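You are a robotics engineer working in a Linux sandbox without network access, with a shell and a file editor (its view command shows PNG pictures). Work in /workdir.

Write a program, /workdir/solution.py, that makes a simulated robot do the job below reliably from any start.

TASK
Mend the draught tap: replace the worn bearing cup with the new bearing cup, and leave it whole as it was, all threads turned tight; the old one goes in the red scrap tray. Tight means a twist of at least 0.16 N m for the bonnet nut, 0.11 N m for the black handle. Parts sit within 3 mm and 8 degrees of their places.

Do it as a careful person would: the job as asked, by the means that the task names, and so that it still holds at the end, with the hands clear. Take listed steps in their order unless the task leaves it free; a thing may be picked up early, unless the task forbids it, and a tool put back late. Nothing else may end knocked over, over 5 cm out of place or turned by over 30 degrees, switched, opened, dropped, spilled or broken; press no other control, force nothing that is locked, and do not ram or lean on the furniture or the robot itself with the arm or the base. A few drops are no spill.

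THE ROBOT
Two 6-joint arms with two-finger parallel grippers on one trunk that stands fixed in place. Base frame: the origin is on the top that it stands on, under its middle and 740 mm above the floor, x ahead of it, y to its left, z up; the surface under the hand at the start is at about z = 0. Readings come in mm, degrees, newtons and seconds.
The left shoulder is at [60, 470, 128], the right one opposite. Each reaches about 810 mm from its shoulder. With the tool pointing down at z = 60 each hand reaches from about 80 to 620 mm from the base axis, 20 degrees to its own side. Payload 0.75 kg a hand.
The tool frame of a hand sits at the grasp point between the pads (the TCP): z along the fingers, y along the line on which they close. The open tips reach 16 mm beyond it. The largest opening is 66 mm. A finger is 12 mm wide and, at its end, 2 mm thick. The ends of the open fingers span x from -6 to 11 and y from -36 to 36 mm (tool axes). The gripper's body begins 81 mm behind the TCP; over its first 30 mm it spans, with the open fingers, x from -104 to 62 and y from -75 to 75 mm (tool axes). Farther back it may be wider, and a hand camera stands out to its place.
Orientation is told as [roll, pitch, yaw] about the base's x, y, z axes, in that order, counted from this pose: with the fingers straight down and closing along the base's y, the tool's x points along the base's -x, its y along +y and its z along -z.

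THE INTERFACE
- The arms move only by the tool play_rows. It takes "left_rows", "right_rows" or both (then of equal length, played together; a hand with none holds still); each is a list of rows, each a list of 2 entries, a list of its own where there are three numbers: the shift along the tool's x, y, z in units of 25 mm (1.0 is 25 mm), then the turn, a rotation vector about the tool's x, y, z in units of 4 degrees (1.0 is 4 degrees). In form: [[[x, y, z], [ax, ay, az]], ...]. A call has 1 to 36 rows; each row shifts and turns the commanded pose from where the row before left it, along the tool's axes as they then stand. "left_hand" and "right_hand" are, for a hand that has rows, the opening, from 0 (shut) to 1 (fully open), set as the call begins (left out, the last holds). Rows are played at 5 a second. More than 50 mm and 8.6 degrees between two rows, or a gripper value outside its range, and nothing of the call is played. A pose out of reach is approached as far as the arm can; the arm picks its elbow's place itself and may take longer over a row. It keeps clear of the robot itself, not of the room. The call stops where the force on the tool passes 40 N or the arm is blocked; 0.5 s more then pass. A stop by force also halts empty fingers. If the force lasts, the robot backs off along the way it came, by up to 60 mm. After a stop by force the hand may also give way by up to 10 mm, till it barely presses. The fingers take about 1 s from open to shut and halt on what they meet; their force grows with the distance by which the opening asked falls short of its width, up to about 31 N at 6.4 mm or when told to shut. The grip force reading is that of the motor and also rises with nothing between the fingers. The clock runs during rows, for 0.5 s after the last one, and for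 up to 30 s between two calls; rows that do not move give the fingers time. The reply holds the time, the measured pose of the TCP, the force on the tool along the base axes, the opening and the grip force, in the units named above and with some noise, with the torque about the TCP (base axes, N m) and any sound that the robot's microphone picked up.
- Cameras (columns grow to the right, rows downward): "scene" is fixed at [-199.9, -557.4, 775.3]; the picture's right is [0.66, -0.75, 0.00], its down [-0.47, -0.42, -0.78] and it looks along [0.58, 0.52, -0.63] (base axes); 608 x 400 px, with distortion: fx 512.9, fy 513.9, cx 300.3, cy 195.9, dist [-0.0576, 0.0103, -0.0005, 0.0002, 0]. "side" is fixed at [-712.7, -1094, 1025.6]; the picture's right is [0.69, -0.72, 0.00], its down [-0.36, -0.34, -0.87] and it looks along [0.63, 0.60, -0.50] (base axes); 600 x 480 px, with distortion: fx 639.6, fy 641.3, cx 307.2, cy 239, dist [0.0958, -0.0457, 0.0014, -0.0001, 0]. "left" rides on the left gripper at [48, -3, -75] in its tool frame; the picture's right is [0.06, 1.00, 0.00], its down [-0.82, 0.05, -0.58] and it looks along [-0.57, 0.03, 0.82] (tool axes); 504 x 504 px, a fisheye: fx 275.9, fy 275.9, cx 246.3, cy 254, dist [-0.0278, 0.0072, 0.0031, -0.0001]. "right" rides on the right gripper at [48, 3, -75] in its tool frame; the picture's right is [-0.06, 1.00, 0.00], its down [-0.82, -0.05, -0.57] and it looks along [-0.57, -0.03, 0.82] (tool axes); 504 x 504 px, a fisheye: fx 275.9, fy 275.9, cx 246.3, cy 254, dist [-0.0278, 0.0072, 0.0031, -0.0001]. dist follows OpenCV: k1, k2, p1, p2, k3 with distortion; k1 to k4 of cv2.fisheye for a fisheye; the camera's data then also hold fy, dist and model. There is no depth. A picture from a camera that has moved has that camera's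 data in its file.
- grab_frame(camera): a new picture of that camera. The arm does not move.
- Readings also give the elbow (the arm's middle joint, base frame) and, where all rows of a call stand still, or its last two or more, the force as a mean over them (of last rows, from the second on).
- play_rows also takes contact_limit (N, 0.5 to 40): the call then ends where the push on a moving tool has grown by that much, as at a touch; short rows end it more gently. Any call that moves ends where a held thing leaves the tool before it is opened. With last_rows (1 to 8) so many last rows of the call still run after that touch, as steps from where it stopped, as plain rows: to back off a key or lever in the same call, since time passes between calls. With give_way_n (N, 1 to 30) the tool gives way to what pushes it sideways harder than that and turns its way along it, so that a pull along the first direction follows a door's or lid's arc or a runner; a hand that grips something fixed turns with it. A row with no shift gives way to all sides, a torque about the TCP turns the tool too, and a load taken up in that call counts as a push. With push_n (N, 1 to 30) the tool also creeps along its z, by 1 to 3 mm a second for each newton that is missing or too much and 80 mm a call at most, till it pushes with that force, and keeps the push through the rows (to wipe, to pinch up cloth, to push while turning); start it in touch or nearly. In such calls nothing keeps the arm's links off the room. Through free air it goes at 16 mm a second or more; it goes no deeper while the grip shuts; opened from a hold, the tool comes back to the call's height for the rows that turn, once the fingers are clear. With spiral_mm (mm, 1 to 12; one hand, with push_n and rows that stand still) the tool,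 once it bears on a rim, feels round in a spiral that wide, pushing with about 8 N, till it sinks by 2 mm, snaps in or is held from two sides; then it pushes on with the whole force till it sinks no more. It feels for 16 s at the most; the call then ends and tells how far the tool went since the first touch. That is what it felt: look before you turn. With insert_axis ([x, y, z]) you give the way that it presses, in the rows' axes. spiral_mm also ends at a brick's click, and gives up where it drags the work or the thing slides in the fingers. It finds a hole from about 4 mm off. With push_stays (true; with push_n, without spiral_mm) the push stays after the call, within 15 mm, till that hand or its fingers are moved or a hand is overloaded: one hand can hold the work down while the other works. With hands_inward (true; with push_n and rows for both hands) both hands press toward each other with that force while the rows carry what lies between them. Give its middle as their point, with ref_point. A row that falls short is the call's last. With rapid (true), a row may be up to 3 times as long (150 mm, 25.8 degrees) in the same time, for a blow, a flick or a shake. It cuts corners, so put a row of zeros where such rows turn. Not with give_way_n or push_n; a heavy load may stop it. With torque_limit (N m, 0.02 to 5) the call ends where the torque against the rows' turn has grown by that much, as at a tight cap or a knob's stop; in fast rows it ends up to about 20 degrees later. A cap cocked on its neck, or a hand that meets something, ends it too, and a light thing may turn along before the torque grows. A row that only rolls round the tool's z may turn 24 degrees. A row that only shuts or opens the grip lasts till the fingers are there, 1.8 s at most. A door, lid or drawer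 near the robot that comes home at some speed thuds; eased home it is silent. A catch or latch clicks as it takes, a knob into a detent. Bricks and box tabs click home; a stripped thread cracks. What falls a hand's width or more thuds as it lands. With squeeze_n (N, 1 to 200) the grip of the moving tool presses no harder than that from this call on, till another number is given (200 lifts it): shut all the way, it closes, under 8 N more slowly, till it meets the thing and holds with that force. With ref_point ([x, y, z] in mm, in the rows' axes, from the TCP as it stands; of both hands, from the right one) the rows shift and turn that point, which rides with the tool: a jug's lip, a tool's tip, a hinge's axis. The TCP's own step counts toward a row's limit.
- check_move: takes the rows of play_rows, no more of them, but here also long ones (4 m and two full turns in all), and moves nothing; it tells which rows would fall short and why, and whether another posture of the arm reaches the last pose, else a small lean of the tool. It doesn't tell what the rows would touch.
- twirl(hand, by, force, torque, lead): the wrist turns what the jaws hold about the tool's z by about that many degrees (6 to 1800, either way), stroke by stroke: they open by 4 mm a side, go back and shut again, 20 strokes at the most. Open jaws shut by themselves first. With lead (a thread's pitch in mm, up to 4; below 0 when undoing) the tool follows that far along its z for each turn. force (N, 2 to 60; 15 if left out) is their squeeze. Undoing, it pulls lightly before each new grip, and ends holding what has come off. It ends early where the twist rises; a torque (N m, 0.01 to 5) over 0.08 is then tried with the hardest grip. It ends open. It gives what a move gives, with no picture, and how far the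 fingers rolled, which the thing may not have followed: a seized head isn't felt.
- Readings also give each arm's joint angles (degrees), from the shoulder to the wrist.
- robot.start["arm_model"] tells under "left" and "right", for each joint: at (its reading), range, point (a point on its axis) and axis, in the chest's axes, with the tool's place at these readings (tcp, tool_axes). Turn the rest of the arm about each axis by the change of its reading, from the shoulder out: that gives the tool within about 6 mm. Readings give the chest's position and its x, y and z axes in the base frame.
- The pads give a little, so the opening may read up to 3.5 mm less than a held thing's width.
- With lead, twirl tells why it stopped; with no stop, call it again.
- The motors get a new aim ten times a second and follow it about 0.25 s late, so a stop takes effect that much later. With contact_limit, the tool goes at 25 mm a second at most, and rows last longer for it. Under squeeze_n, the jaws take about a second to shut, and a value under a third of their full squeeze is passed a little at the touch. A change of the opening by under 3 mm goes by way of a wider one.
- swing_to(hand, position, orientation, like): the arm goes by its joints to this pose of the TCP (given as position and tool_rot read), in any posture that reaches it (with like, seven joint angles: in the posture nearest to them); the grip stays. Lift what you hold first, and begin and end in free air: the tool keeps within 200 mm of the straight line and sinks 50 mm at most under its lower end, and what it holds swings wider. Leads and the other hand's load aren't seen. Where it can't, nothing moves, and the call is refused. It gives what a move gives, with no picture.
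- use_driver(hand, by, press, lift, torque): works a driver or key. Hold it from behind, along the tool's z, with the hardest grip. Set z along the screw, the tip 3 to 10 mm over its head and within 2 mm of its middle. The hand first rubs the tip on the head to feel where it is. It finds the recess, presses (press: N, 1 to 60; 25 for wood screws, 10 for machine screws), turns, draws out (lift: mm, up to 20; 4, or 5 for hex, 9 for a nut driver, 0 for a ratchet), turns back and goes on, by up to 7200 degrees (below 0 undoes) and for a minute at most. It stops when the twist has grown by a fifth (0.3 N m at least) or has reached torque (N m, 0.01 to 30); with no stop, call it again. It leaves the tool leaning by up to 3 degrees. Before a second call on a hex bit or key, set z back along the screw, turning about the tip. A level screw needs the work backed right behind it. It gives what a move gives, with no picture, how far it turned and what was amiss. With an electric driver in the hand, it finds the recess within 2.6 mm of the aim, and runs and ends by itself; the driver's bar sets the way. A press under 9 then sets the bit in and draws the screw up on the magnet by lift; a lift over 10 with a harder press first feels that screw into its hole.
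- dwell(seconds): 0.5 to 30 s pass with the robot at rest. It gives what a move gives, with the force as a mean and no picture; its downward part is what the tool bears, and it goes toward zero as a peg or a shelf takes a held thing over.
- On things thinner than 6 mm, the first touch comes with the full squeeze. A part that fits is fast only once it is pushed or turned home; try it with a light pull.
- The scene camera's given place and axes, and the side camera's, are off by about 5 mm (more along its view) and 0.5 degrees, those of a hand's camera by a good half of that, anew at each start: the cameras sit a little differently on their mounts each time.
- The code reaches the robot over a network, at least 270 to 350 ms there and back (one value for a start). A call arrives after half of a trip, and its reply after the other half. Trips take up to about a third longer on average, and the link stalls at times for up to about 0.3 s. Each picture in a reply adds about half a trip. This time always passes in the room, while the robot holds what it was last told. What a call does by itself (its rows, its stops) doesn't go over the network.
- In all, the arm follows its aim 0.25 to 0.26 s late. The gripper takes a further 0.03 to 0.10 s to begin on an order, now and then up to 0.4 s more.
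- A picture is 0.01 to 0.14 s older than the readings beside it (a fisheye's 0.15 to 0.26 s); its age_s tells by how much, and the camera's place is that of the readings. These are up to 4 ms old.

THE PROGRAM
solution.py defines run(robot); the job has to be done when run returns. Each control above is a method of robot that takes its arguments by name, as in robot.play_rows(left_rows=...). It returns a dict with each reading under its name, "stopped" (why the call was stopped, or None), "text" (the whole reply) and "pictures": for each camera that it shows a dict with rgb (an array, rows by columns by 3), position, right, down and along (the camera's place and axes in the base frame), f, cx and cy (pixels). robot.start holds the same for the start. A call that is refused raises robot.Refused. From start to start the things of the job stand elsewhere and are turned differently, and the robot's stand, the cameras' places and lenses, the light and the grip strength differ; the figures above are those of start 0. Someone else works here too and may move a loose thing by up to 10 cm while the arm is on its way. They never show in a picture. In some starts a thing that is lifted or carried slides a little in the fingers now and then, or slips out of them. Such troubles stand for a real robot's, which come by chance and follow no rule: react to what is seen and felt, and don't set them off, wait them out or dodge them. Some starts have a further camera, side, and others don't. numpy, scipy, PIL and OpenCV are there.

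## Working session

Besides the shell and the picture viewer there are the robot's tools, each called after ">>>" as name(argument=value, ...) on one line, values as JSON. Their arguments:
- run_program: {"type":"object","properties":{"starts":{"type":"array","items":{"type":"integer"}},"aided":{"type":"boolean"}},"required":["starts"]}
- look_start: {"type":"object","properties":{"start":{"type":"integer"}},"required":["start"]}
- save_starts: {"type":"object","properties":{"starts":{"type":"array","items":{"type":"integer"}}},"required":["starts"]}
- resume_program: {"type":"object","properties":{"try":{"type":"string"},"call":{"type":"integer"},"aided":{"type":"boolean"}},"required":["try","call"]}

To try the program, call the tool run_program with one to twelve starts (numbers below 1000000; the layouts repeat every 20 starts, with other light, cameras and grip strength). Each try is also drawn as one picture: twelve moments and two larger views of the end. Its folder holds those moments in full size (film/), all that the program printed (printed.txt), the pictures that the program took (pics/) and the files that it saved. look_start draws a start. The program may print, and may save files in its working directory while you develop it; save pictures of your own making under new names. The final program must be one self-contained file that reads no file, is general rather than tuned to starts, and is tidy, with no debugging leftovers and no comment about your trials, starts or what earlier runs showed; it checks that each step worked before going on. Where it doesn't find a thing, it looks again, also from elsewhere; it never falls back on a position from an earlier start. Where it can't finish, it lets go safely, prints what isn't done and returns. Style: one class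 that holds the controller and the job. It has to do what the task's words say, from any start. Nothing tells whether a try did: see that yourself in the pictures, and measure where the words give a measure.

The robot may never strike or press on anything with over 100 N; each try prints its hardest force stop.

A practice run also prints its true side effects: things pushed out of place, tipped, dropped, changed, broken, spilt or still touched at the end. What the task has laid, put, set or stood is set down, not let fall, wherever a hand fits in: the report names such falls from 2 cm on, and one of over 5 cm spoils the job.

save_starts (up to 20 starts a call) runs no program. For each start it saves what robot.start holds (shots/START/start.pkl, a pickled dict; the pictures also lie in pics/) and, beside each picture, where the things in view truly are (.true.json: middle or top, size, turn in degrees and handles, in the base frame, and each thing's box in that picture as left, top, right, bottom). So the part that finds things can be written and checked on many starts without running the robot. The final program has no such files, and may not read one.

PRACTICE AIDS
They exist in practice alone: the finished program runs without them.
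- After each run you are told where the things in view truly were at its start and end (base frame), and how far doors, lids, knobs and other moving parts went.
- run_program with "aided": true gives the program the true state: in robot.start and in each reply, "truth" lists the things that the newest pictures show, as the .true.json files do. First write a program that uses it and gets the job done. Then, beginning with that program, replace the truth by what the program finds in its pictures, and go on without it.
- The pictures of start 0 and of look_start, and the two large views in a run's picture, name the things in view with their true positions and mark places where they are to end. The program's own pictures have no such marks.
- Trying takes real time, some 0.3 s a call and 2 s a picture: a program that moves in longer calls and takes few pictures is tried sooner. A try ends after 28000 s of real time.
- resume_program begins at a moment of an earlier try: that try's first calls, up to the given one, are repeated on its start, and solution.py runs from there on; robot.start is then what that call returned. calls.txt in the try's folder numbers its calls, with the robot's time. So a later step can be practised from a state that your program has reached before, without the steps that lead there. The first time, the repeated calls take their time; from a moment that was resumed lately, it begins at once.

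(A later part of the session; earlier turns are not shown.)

View /workdir/dev/ends_045.png

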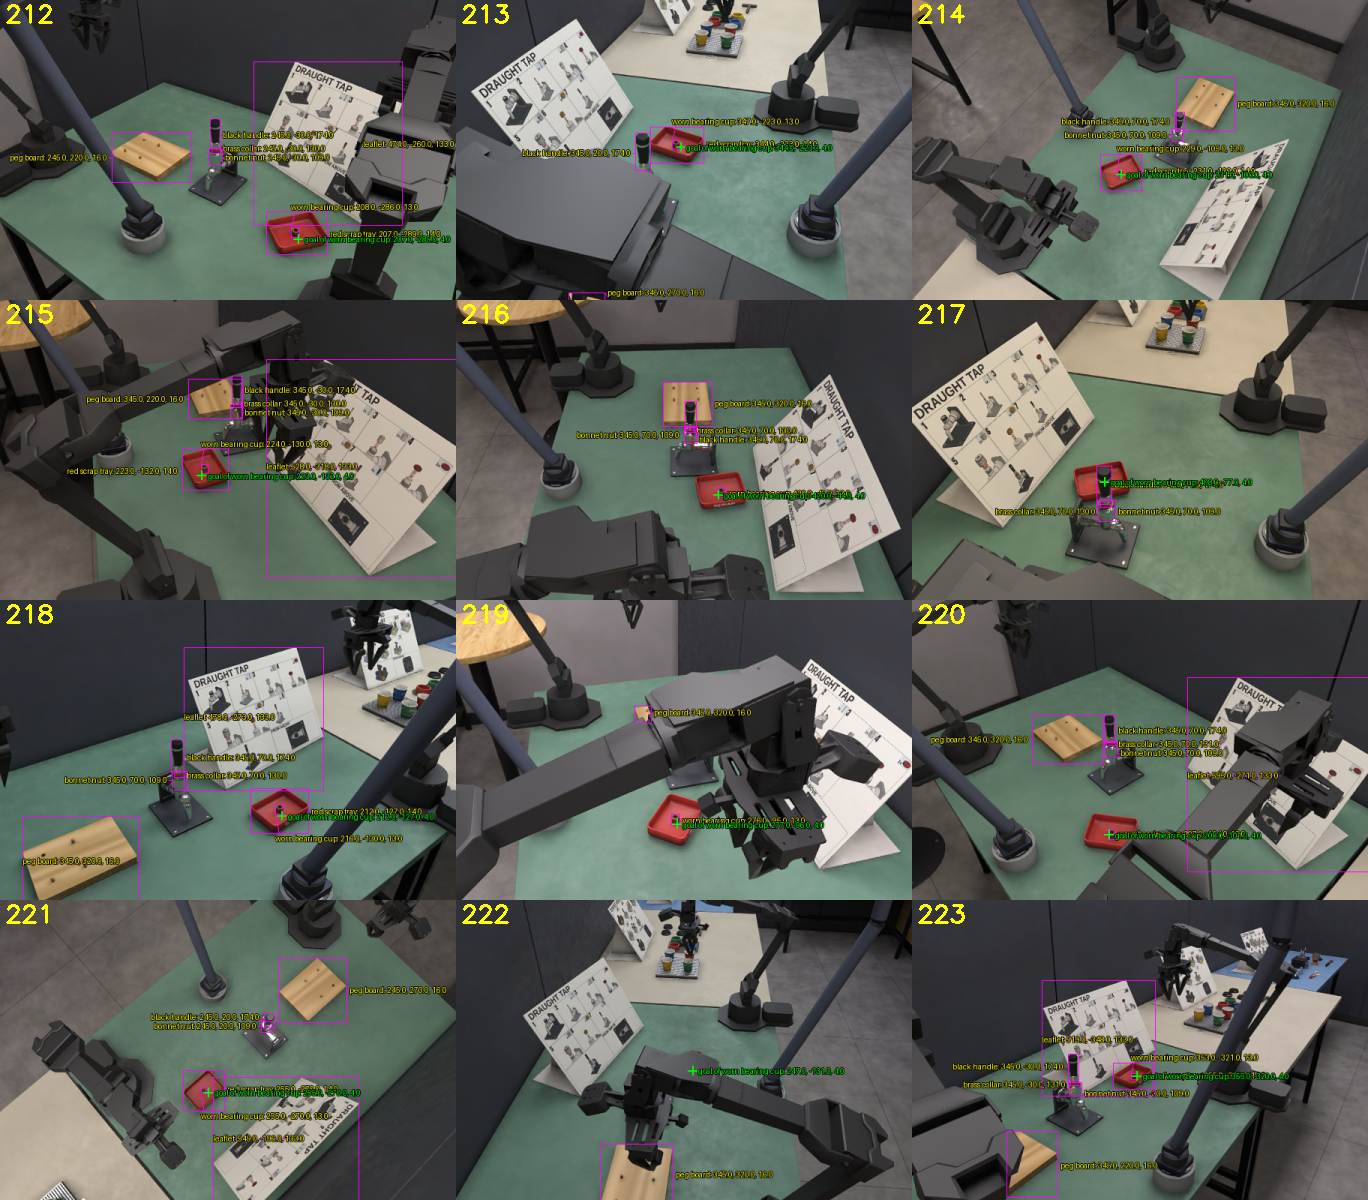

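View /workdir/dev/lasts_045.png

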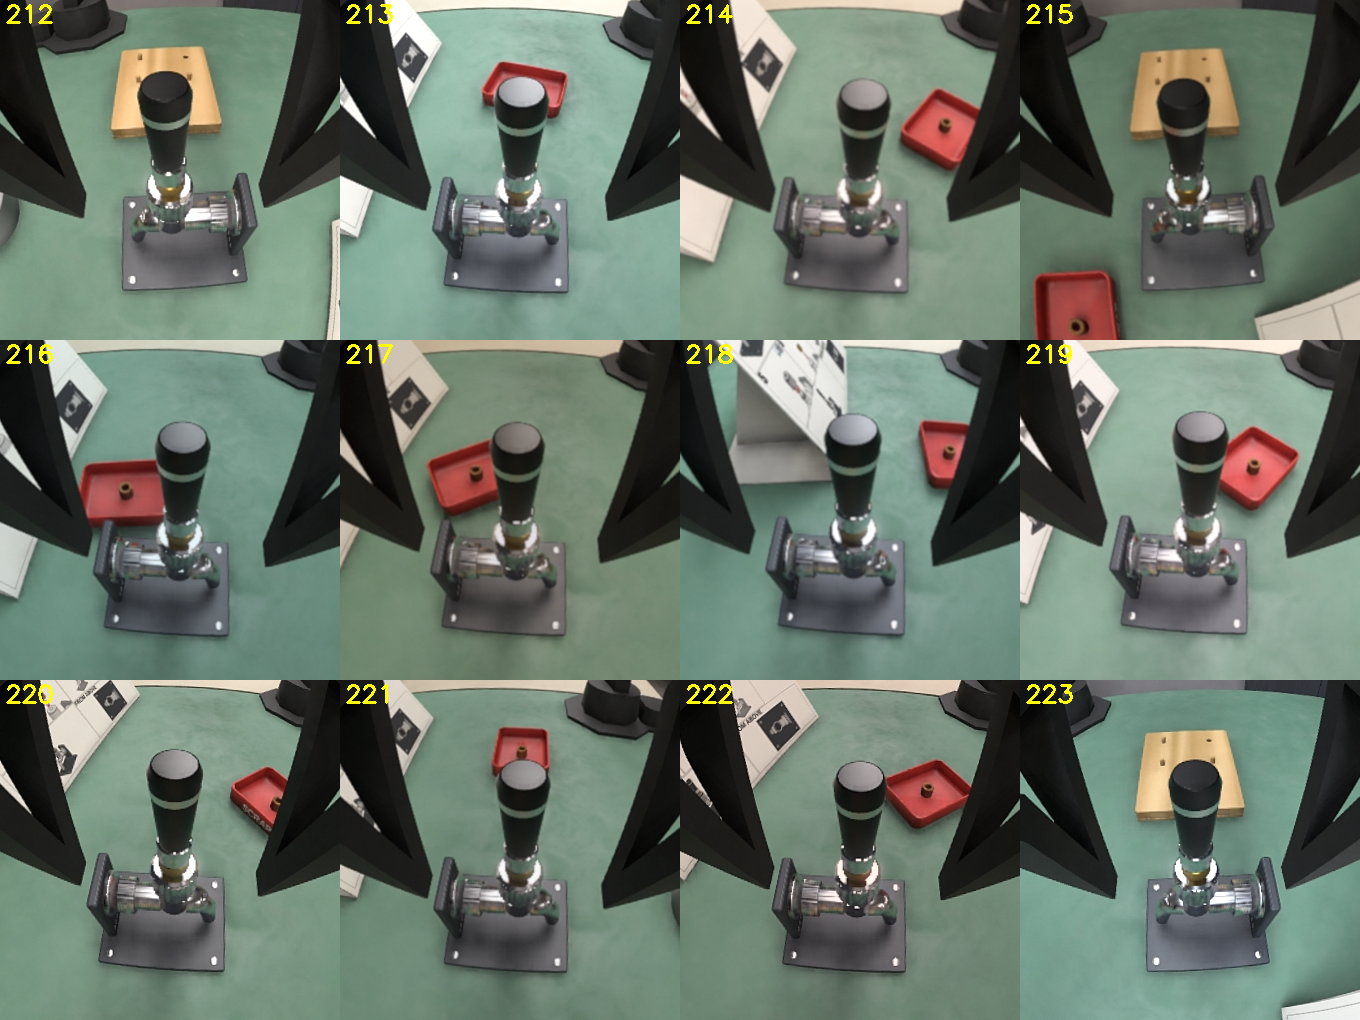

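```bash
cd /workdir; cmp solution.py dev/final_045.py && echo same; for r in runs/043_start* runs/044_start*; do grep -B1 TURNED $r/log.txt | grep -v '^--' | paste - - | sed 's/  */ /g' | awk -v r=$(basename $r) -F'\t' '{n=split($1,a," "); s=""; for(i=(n>9?n-9:1);i<=n;i++) s=s" "a[i]; print r, s, "|", substr($2,1,90)}'; done | cut -c1-190
```

```text
same
043_start164  7 11 6 9 4 11 21 -4:28 -4:31 -4:38 |  TURNED 1080 at [ -1.1 -0.3 118. ] [('bonnet nut', 93.0, -41.0, 0), ('ball lever', 72.0, -
043_start164  8 6 7 9 11 18 -4:23 -4:23 -4:22 -4:28 |  TURNED 1480 at [ 0.1 0.6 181.9] [('black handle', 137.0, -105.0, 0), ('ball lever', 72.0,
043_start172  10 13 10 25 -4:30 -4:31 -4:30 -4:28 -4:35 -4:35 |  TURNED 1092 at [ -0.2 -0.2 116.3] [('bonnet nut', 93.0, 67.0, 0), ('ball lever', 72.0, -9
043_start172  8 9 10 7 12 19 -4:25 -4:22 -4:26 -4:26 |  TURNED 1468 at [ 0.2 -0.1 183.3] [('black handle', 136.0, -37.0, 0), ('ball lever', 72.0,
043_start173  6 8 10 9 11 9 23 -4:26 -4:31 -4:35 |  TURNED 1092 at [ 0.6 0.4 110.8] [('bonnet nut', 93.0, -103.0, 0), ('ball lever', 72.0, -8
043_start173  9 7 11 10 8 12 13 23 -4:22 -4:30 |  TURNED 1472 at [ 0.2 -0. 180.1] [('black handle', 136.0, -86.0, 0), ('ball lever', 72.0, 
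043_start174  8 10 9 13 11 13 23 -4:26 -4:32 -4:40 |  TURNED 1080 at [ -1.4 0. 116.2] [('bonnet nut', 93.0, -31.0, 0), ('ball lever', 72.0, -90
043_start174  6 10 9 5 9 9 15 24 -4:26 -4:25 |  TURNED 1460 at [ 0.4 0.1 180.2] [('black handle', 136.0, -89.0, 0), ('ball lever', 72.0, 
043_start175  12 14 13 11 10 12 24 -4:30 -4:33 -4:40 |  TURNED 1140 at [ -0.5 -0.6 112.6] [('bonnet nut', 93.0, -35.0, 0), ('ball lever', 72.0, -
043_start175  11 10 11 9 11 12 18 -4:21 -4:25 -4:28 |  TURNED 1524 at [ -0.2 0.1 183.3] [('black handle', 136.0, -70.0, 0), ('ball lever', 72.0,
043_start176  10 9 7 11 7 20 -4:27 -4:29 -4:33 -4:37 |  TURNED 1096 at [ -0.5 -0.3 115.4] [('bonnet nut', 93.0, -59.0, 0), ('ball lever', 72.0, -
043_start176  10 10 8 6 15 22 -4:25 -4:25 -4:23 -4:33 |  TURNED 1468 at [ 1.4 -0.4 181.3] [('black handle', 136.0, -91.0, 1), ('ball lever', 72.0,
043_start177  9 11 11 9 9 20 -4:23 -4:28 -4:31 -4:37 |  TURNED 1120 at [ -0.2 -0.2 115.3] [('bonnet nut', 93.0, -126.0, 0), ('ball lever', 72.0, 
043_start177  12 12 13 14 20 -4:20 -4:25 -4:24 -4:25 -4:31 |  TURNED 1472 at [ 0.5 -0.6 184. ] [('black handle', 136.0, -97.0, 0), ('ball lever', 72.0,
043_start178  9 8 12 12 21 -4:27 -4:33 -4:33 -4:33 -4:39 |  TURNED 1100 at [ -0.9 0.1 114.4] [('bonnet nut', 93.0, -64.0, 0), ('ball lever', 72.0, -9
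043_start178  11 12 8 8 16 -4:18 -4:17 -4:20 -4:27 -4:26 |  TURNED 1460 at [ -0.5 0.2 181.4] [('black handle', 136.0, -84.0, 1), ('ball lever', 72.0,
043_start179  10 11 11 6 11 7 20 -4:26 -4:32 -4:34 |  TURNED 1080 at [ -0.2 0.3 114.6] [('bonnet nut', 93.0, -43.0, 0), ('ball lever', 72.0, -9
043_start179  9 7 10 8 6 6 12 22 -4:23 -4:25 |  TURNED 1460 at [ -0.3 -0. 182.5] [('black handle', 136.0, -88.0, 0), ('ball lever', 72.0,
043_start180  11 10 8 24 -4:26 -4:30 -4:30 -4:17 -4:32 -4:36 |  TURNED 1092 at [ 0.2 0.3 115.3] [('bonnet nut', 93.0, -36.0, 0), ('ball lever', 72.0, -90
043_start180  8 12 10 10 10 15 23 -4:24 -4:26 -4:28 |  TURNED 1464 at [ -0.4 -0.2 183.5] [('black handle', 136.0, -87.0, 1), ('ball lever', 72.0
043_start181  10 10 7 8 12 7 27 -4:31 -4:32 -4:34 |  TURNED 1080 at [ -0.7 0.4 112.3] [('bonnet nut', 93.0, -32.0, 0), ('ball lever', 72.0, -9
043_start181  9 8 10 8 14 16 -4:21 -4:22 -4:27 -4:27 |  TURNED 1468 at [ -0.4 0.1 179.9] [('black handle', 137.0, -61.0, 0), ('ball lever', 72.0,
043_start182  5 10 9 11 10 9 22 -4:30 -4:31 -4:40 |  TURNED 1080 at [ -1.8 -0.9 114.2] [('bonnet nut', 93.0, -42.0, 0), ('ball lever', 72.0, -
043_start182  6 6 9 7 7 16 -4:15 21 -4:27 -4:28 |  TURNED 1464 at [ 0.4 -0. 181.8] [('black handle', 136.0, -92.0, 0), ('ball lever', 72.0, 
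044_start165  10 10 12 13 7 10 19 -4:30 -4:34 -4:35 |  TURNED 1080 at [ 0.6 -1.4 116.2] [('bonnet nut', 93.0, 12.0, 0), ('ball lever', 72.0, -90
044_start165  7 8 9 14 -4:15 -4:19 -4:22 -4:20 -4:25 -4:26 |  TURNED 1464 at [ -0.3 -0.8 182.1] [('black handle', 137.0, -12.0, 0), ('ball lever', 72.0
044_start168  9 11 27 -4:25 -4:25 -4:29 -4:34 -4:31 -4:32 -4:42 |  TURNED 1096 at [ -1.8 -0.1 116.7] [('bonnet nut', 93.0, -54.0, 0), ('ball lever', 72.0, -
044_start168  7 10 4 8 6 7 16 -4:24 -4:22 -4:25 |  TURNED 1500 at [ -0.1 0.5 181.7] [('black handle', 137.0, 27.0, 0), ('ball lever', 72.0, 
044_start169  9 8 10 13 12 12 24 -4:29 -4:34 -4:38 |  TURNED 1080 at [ 0.4 -0.4 115.6] [('bonnet nut', 94.0, 12.0, 0), ('ball lever', 72.0, -90
044_start169  13 13 7 11 13 20 -4:27 -4:23 -4:28 -4:29 |  TURNED 1468 at [ -0.1 0.4 184.2] [('black handle', 137.0, -62.0, 0), ('ball lever', 72.0,
044_start183  10 13 9 10 13 26 -4:25 -4:33 -4:31 -4:38 |  TURNED 1144 at [ -0.6 -0.7 114.9] [('bonnet nut', 93.0, -112.0, 0), ('ball lever', 72.0, 
044_start183  9 9 3 10 11 7 13 20 -4:27 -4:28 |  TURNED 1460 at [ 0.1 0.8 181.9] [('black handle', 136.0, 178.0, 1), ('ball lever', 72.0, 
044_start184  9 12 11 8 12 11 23 -4:29 -4:31 -4:38 |  TURNED 1080 at [ -1.6 -0.9 116.8] [('bonnet nut', 93.0, 141.0, 0), ('ball lever', 72.0, -
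044_start184  8 10 10 8 10 6 10 15 30 -4:29 |  TURNED 1468 at [ 0.1 -0.4 183.3] [('black handle', 136.0, -91.0, 0), ('ball lever', 72.0,
```

>>> run_program(starts=[224,225,226,227,228,229,230,231])

```text
start 224: the program ran to its end; ended at 1033 s after 502 calls; force stops 0; side effects: none; picture: runs/046_start224/film.png
truly, at the start (base frame, mm): new bearing cup middle [333.0, -218.0, 9.0], turned -79.0 degrees; brass collar middle [345.0, 70.0, 130.0], turned -90.0 degrees; bonnet nut middle [345.0, 70.0, 109.0], turned -90.0 degrees; black handle middle [345.0, 70.0, 174.0], turned -90.0 degrees; tap scrap top [375.0, -56.0, 4.0], turned -84.0 degrees; red scrap tray middle [375.0, -56.0, 14.0], turned -84.0 degrees; peg board middle [345.0, 320.0, 16.0], turned -90.0 degrees; leaflet middle [603.0, -216.0, 133.0], turned -99.0 degrees
truly, at the end (base frame, mm): new bearing cup middle [345.0, 70.0, 103.0], turned -63.0 degrees; brass collar middle [345.0, 71.0, 130.0], turned -90.0 degrees; bonnet nut middle [345.0, 70.0, 109.0], turned -42.0 degrees; black handle middle [345.0, 70.0, 174.0], turned -98.0 degrees; worn bearing cup middle [374.0, -56.0, 13.0], turned 49.0 degrees; tap scrap top [375.0, -55.0, 4.0], turned -84.0 degrees; peg board middle [345.0, 320.0, 16.0], turned -90.0 degrees; leaflet middle [603.0, -216.0, 133.0], turned -99.0 degrees

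start 225: the program ran to its end; ended at 936 s after 465 calls; force stops 0; side effects: none; picture: runs/046_start225/film.png
truly, at the start (base frame, mm): new bearing cup middle [141.0, -136.0, 9.0], turned 158.0 degrees; brass collar middle [245.0, -30.0, 130.0], turned -90.0 degrees; bonnet nut middle [245.0, -30.0, 109.0], turned -90.0 degrees; black handle middle [245.0, -30.0, 174.0], turned -90.0 degrees; tap scrap top [275.0, -191.0, 4.0], turned 84.0 degrees; red scrap tray middle [275.0, -191.0, 14.0], turned 84.0 degrees; leaflet middle [560.0, -202.0, 133.0], turned -88.0 degrees; peg board middle [245.0, 220.0, 16.0], turned -90.0 degrees
truly, at the end (base frame, mm): new bearing cup middle [245.0, -30.0, 103.0], turned -72.0 degrees; brass collar middle [245.0, -30.0, 130.0], turned -91.0 degrees; bonnet nut middle [245.0, -30.0, 109.0], turned 11.0 degrees; black handle middle [245.0, -30.0, 174.0], turned -31.0 degrees; worn bearing cup middle [277.0, -187.0, 13.0], turned -135.0 degrees; tap scrap top [275.0, -191.0, 4.0], turned 84.0 degrees; peg board middle [245.0, 220.0, 16.0], turned -90.0 degrees; red scrap tray middle [275.0, -191.0, 14.0], turned 84.0 degrees; leaflet middle [560.0, -202.0, 133.0], turned -88.0 degrees

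start 226: the program ran to its end; ended at 1084 s after 529 calls; force stops 0; side effects: none; picture: runs/046_start226/film.png
truly, at the start (base frame, mm): new bearing cup middle [381.0, -69.0, 9.0], turned 105.0 degrees; brass collar middle [345.0, 70.0, 130.0], turned -90.0 degrees; bonnet nut middle [345.0, 70.0, 109.0], turned -90.0 degrees; black handle middle [345.0, 70.0, 174.0], turned -90.0 degrees; tap scrap top [355.0, -220.0, 4.0], turned -90.0 degrees; peg board middle [345.0, 320.0, 16.0], turned -90.0 degrees; red scrap tray middle [355.0, -220.0, 14.0], turned -90.0 degrees; leaflet middle [597.0, -78.0, 133.0], turned -77.0 degrees
truly, at the end (base frame, mm): new bearing cup middle [345.0, 70.0, 103.0], turned 71.0 degrees; brass collar middle [345.0, 70.0, 131.0], turned -90.0 degrees; bonnet nut middle [345.0, 70.0, 109.0], turned -52.0 degrees; black handle middle [345.0, 70.0, 174.0], turned -91.0 degrees; worn bearing cup middle [355.0, -219.0, 13.0], turned -119.0 degrees; tap scrap top [355.0, -220.0, 4.0], turned -90.0 degrees; peg board middle [345.0, 320.0, 16.0], turned -90.0 degrees; red scrap tray middle [355.0, -220.0, 14.0], turned -90.0 degrees

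start 227: the program ran to its end; ended at 1041 s after 497 calls; force stops 0; side effects: none; picture: runs/046_start227/film.png
truly, at the start (base frame, mm): new bearing cup middle [235.0, -132.0, 9.0], turned -117.0 degrees; brass collar middle [345.0, 70.0, 130.0], turned -90.0 degrees; bonnet nut middle [345.0, 70.0, 109.0], turned -90.0 degrees; black handle middle [345.0, 70.0, 174.0], turned -90.0 degrees; tap scrap top [335.0, -89.0, 4.0], turned 80.0 degrees; red scrap tray middle [335.0, -89.0, 14.0], turned 80.0 degrees; peg board middle [345.0, 320.0, 16.0], turned -90.0 degrees; leaflet middle [607.0, -235.0, 133.0], turned -80.0 degrees
truly, at the end (base frame, mm): new bearing cup middle [345.0, 70.0, 103.0], turned -124.0 degrees; brass collar middle [345.0, 70.0, 130.0], turned -90.0 degrees; bonnet nut middle [345.0, 70.0, 109.0], turned -89.0 degrees; black handle middle [345.0, 70.0, 174.0], turned -91.0 degrees; worn bearing cup middle [335.0, -91.0, 13.0], turned 45.0 degrees; tap scrap top [336.0, -90.0, 4.0], turned 80.0 degrees; peg board middle [345.0, 320.0, 16.0], turned -90.0 degrees; leaflet middle [607.0, -235.0, 133.0], turned -80.0 degrees

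start 228: the program ran to its end; ended at 1206 s after 598 calls; force stops 0; side effects: none; picture: runs/046_start228/film.png
truly, at the start (base frame, mm): new bearing cup middle [414.0, -35.0, 9.0], turned 34.0 degrees; brass collar middle [345.0, 70.0, 130.0], turned -90.0 degrees; bonnet nut middle [345.0, 70.0, 109.0], turned -90.0 degrees; black handle middle [345.0, 70.0, 174.0], turned -90.0 degrees; tap scrap top [355.0, -220.0, 4.0], turned -90.0 degrees; red scrap tray middle [355.0, -220.0, 14.0], turned -90.0 degrees; leaflet middle [559.0, -90.0, 133.0], turned -91.0 degrees; peg board middle [345.0, 320.0, 16.0], turned -90.0 degrees
truly, at the end (base frame, mm): new bearing cup middle [345.0, 70.0, 103.0], turned 31.0 degrees; brass collar middle [345.0, 70.0, 130.0], turned -90.0 degrees; bonnet nut middle [345.0, 70.0, 109.0], turned -46.0 degrees; black handle middle [345.0, 70.0, 174.0], turned -109.0 degrees; worn bearing cup middle [355.0, -215.0, 13.0], turned -120.0 degrees; tap scrap top [355.0, -220.0, 4.0], turned -90.0 degrees; peg board middle [345.0, 320.0, 16.0], turned -90.0 degrees; red scrap tray middle [355.0, -220.0, 14.0], turned -90.0 degrees
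Trying again: the worn bearing cup left the fingers.

start 229: the program ran to its end; ended at 939 s after 463 calls; force stops 0; side effects: none; picture: runs/046_start229/film.png
truly, at the start (base frame, mm): new bearing cup middle [196.0, -228.0, 9.0], turned -1.0 degrees; brass collar middle [245.0, -30.0, 130.0], turned -90.0 degrees; bonnet nut middle [245.0, -30.0, 109.0], turned -90.0 degrees; black handle middle [245.0, -30.0, 174.0], turned -90.0 degrees; tap scrap top [255.0, -320.0, 4.0], turned -90.0 degrees; red scrap tray middle [255.0, -320.0, 14.0], turned -90.0 degrees; leaflet middle [507.0, -341.0, 133.0], turned -101.0 degrees; peg board middle [245.0, 220.0, 16.0], turned -90.0 degrees
truly, at the end (base frame, mm): new bearing cup middle [245.0, -30.0, 103.0], turned -6.0 degrees; brass collar middle [245.0, -30.0, 131.0], turned -91.0 degrees; bonnet nut middle [245.0, -30.0, 109.0], turned 16.0 degrees; black handle middle [245.0, -30.0, 174.0], turned -32.0 degrees; worn bearing cup middle [257.0, -319.0, 13.0], turned -134.0 degrees; tap scrap top [255.0, -320.0, 4.0], turned -90.0 degrees; red scrap tray middle [255.0, -320.0, 14.0], turned -90.0 degrees; leaflet middle [507.0, -341.0, 133.0], turned -101.0 degrees; peg board middle [245.0, 220.0, 16.0], turned -90.0 degrees

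start 230: the program ran to its end; ended at 1111 s after 538 calls; force stops 0; side effects: none; picture: runs/046_start230/film.png
truly, at the start (base frame, mm): new bearing cup middle [245.0, -148.0, 9.0], turned 34.0 degrees; brass collar middle [345.0, 70.0, 130.0], turned -90.0 degrees; bonnet nut middle [345.0, 70.0, 109.0], turned -90.0 degrees; black handle middle [345.0, 70.0, 174.0], turned -90.0 degrees; tap scrap top [355.0, -220.0, 4.0], turned -90.0 degrees; red scrap tray middle [355.0, -220.0, 14.0], turned -90.0 degrees; peg board middle [345.0, 320.0, 16.0], turned -90.0 degrees; leaflet middle [623.0, -92.0, 133.0], turned -92.0 degrees
truly, at the end (base frame, mm): new bearing cup middle [345.0, 70.0, 103.0], turned 41.0 degrees; brass collar middle [345.0, 70.0, 130.0], turned -91.0 degrees; bonnet nut middle [345.0, 70.0, 109.0], turned -46.0 degrees; black handle middle [345.0, 70.0, 174.0], turned -93.0 degrees; worn bearing cup middle [355.0, -219.0, 13.0], turned -117.0 degrees; tap scrap top [355.0, -220.0, 4.0], turned -90.0 degrees; peg board middle [345.0, 320.0, 16.0], turned -90.0 degrees; red scrap tray middle [355.0, -220.0, 14.0], turned -90.0 degrees

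start 231: the program ran to its end; ended at 1273 s after 587 calls; force stops 0; side effects: none; picture: runs/046_start231/film.png
truly, at the start (base frame, mm): new bearing cup middle [377.0, -157.0, 9.0], turned -31.0 degrees; brass collar middle [345.0, 20.0, 130.0], turned -90.0 degrees; bonnet nut middle [345.0, 20.0, 109.0], turned -90.0 degrees; black handle middle [345.0, 20.0, 174.0], turned -90.0 degrees; tap scrap top [221.0, -40.0, 4.0], turned -38.0 degrees; red scrap tray middle [221.0, -40.0, 14.0], turned -38.0 degrees; peg board middle [345.0, 270.0, 16.0], turned -90.0 degrees; leaflet middle [574.0, -219.0, 133.0], turned -95.0 degrees
truly, at the end (base frame, mm): new bearing cup middle [345.0, 20.0, 103.0], turned 176.0 degrees; brass collar middle [345.0, 20.0, 130.0], turned -91.0 degrees; bonnet nut middle [345.0, 20.0, 109.0], turned 103.0 degrees; black handle middle [345.0, 20.0, 174.0], turned -81.0 degrees; worn bearing cup middle [219.0, -44.0, 13.0], turned -102.0 degrees; tap scrap top [221.0, -40.0, 4.0], turned -38.0 degrees; peg board middle [345.0, 270.0, 16.0], turned -90.0 degrees; leaflet middle [574.0, -219.0, 133.0], turned -95.0 degrees
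Trying again: the bonnet nut left the fingers.
```

```bash
cd /workdir; python3 - <<'E'
import cv2,glob,numpy as np
ims=[]
for s in range(224,232):
    fs=sorted(glob.glob(f'/workdir/runs/046_start{s}/pics/*.png'),key=lambda f:int(f.split('/')[-1].split('_')[0]))
    f=cv2.imread(fs[-1])[::-1,::-1][90:430,82:422].copy(); cv2.putText(f,str(s),(5,22),0,0.8,(0,255,255),2)
    g=cv2.resize(cv2.imread(sorted(glob.glob(f'/workdir/runs/046_start{s}/film/*.png'))[-1]),(340,224),interpolation=cv2.INTER_AREA)
    ims.append(np.vstack([f,g]))
cv2.imwrite('/workdir/dev/lasts_046.png',np.vstack([np.hstack(ims[k:k+4]) for k in range(0,8,4)]))
E
cmp solution.py dev/final_045.py && cmp solution.py runs/046_start231/solution.py && echo unchanged; wc -l solution.py; grep -n "print(" solution.py
```

```text
unchanged
1713 solution.py
1681:                print(f"Trying again: {trouble}.")
1697:        print(f"Giving up: {trouble}.")
1698:        print("Not done:", ", ".join(f"{step.__name__} the {part.name}" for step, part in self.steps) or "clear the hands")
1705:            print(f"The hands may not be clear: {further}.")
```

View /workdir/dev/lasts_046.png

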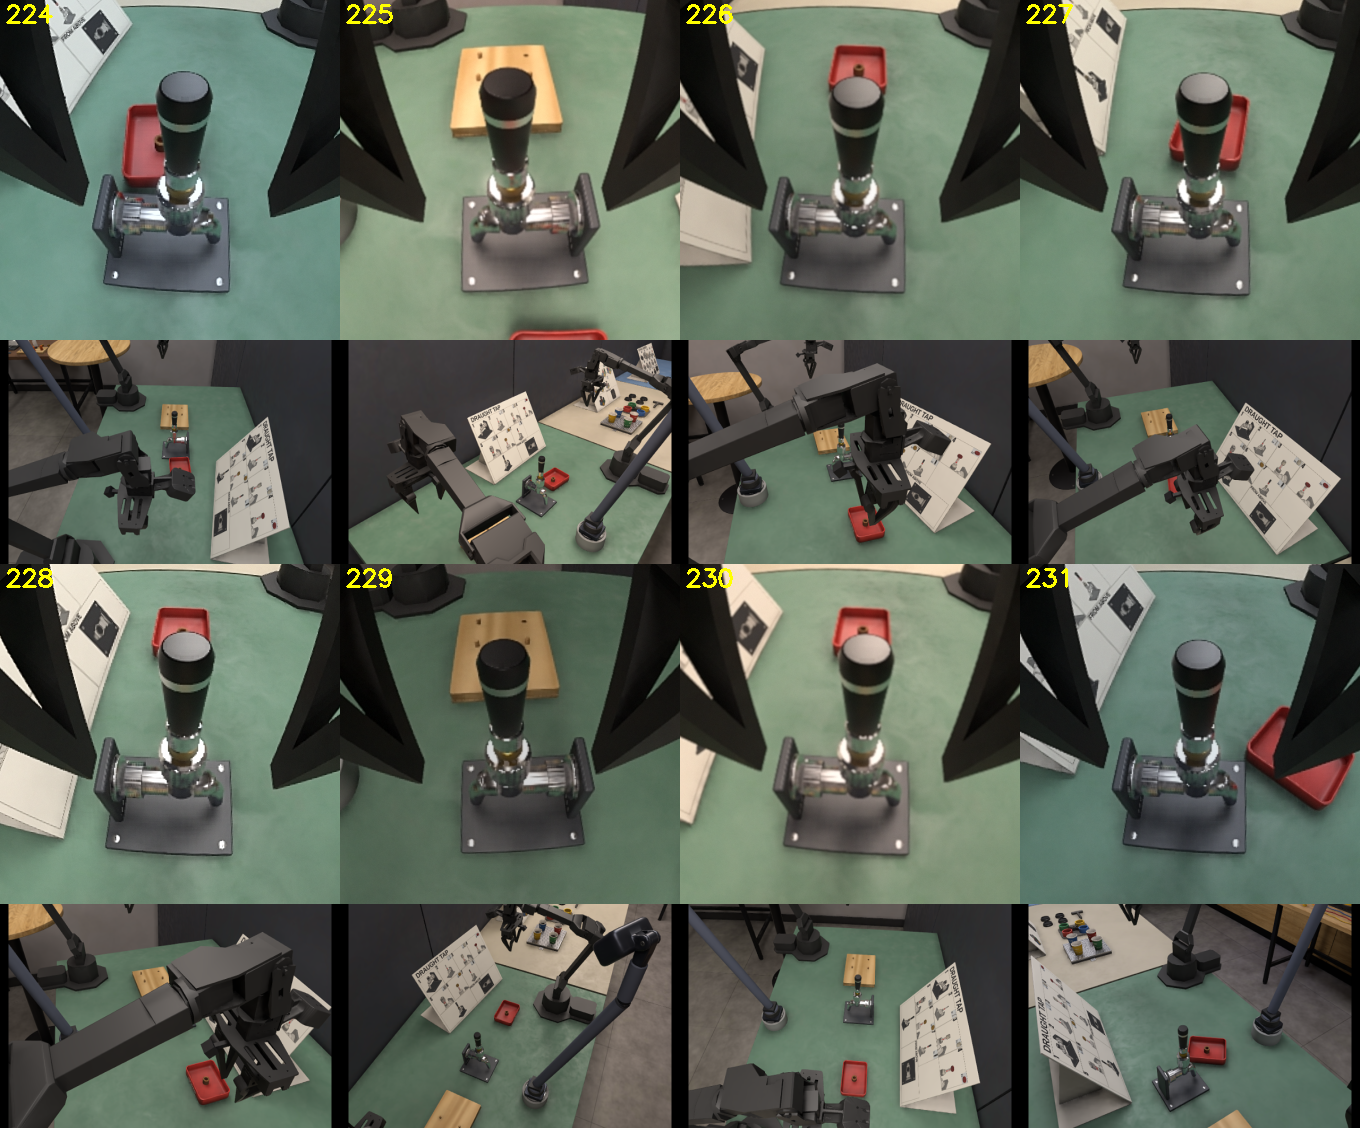

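View /workdir/runs/046_start231/film.png

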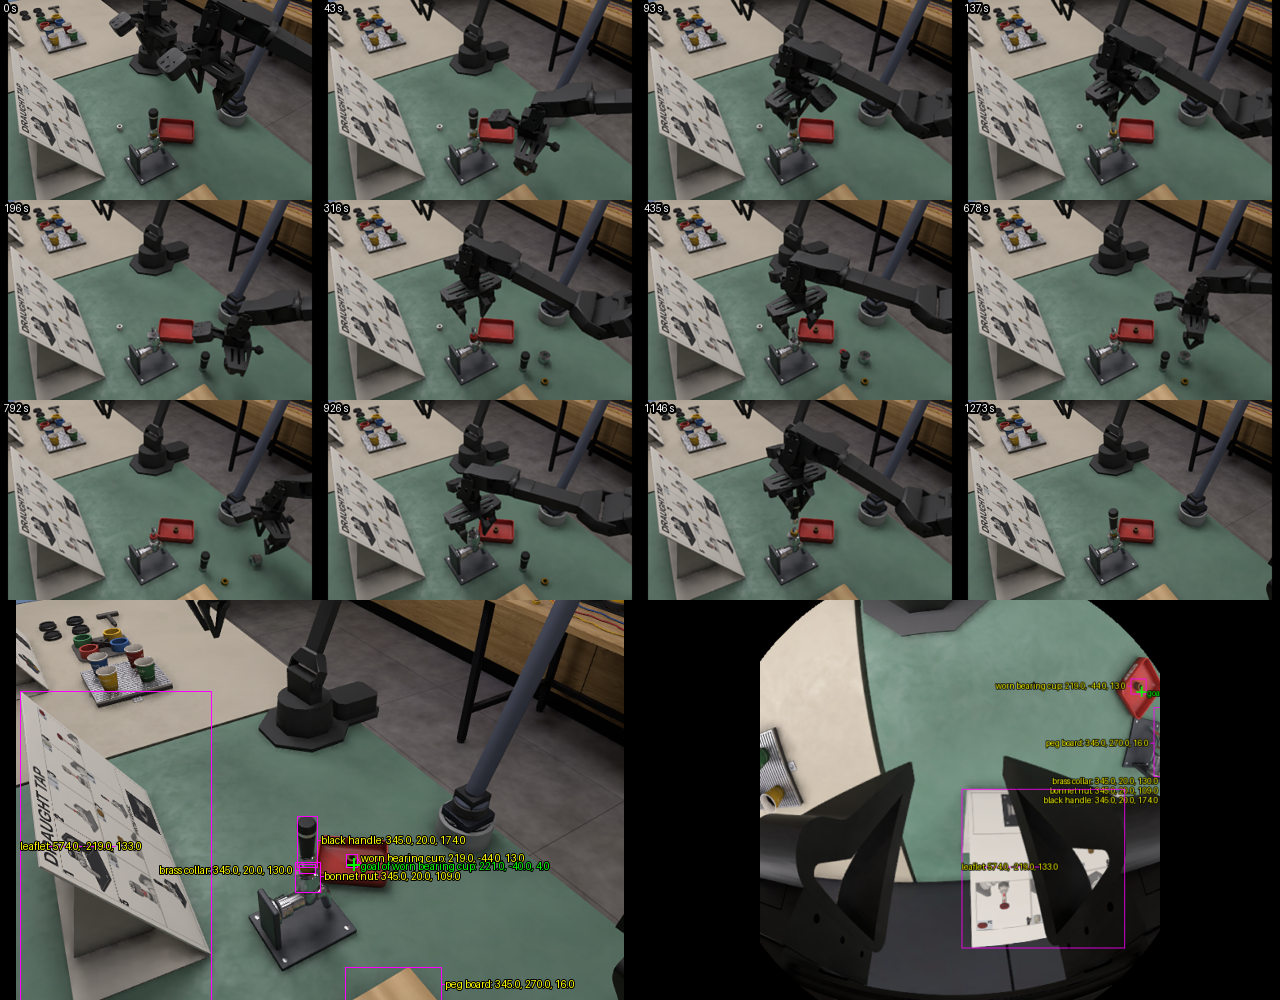

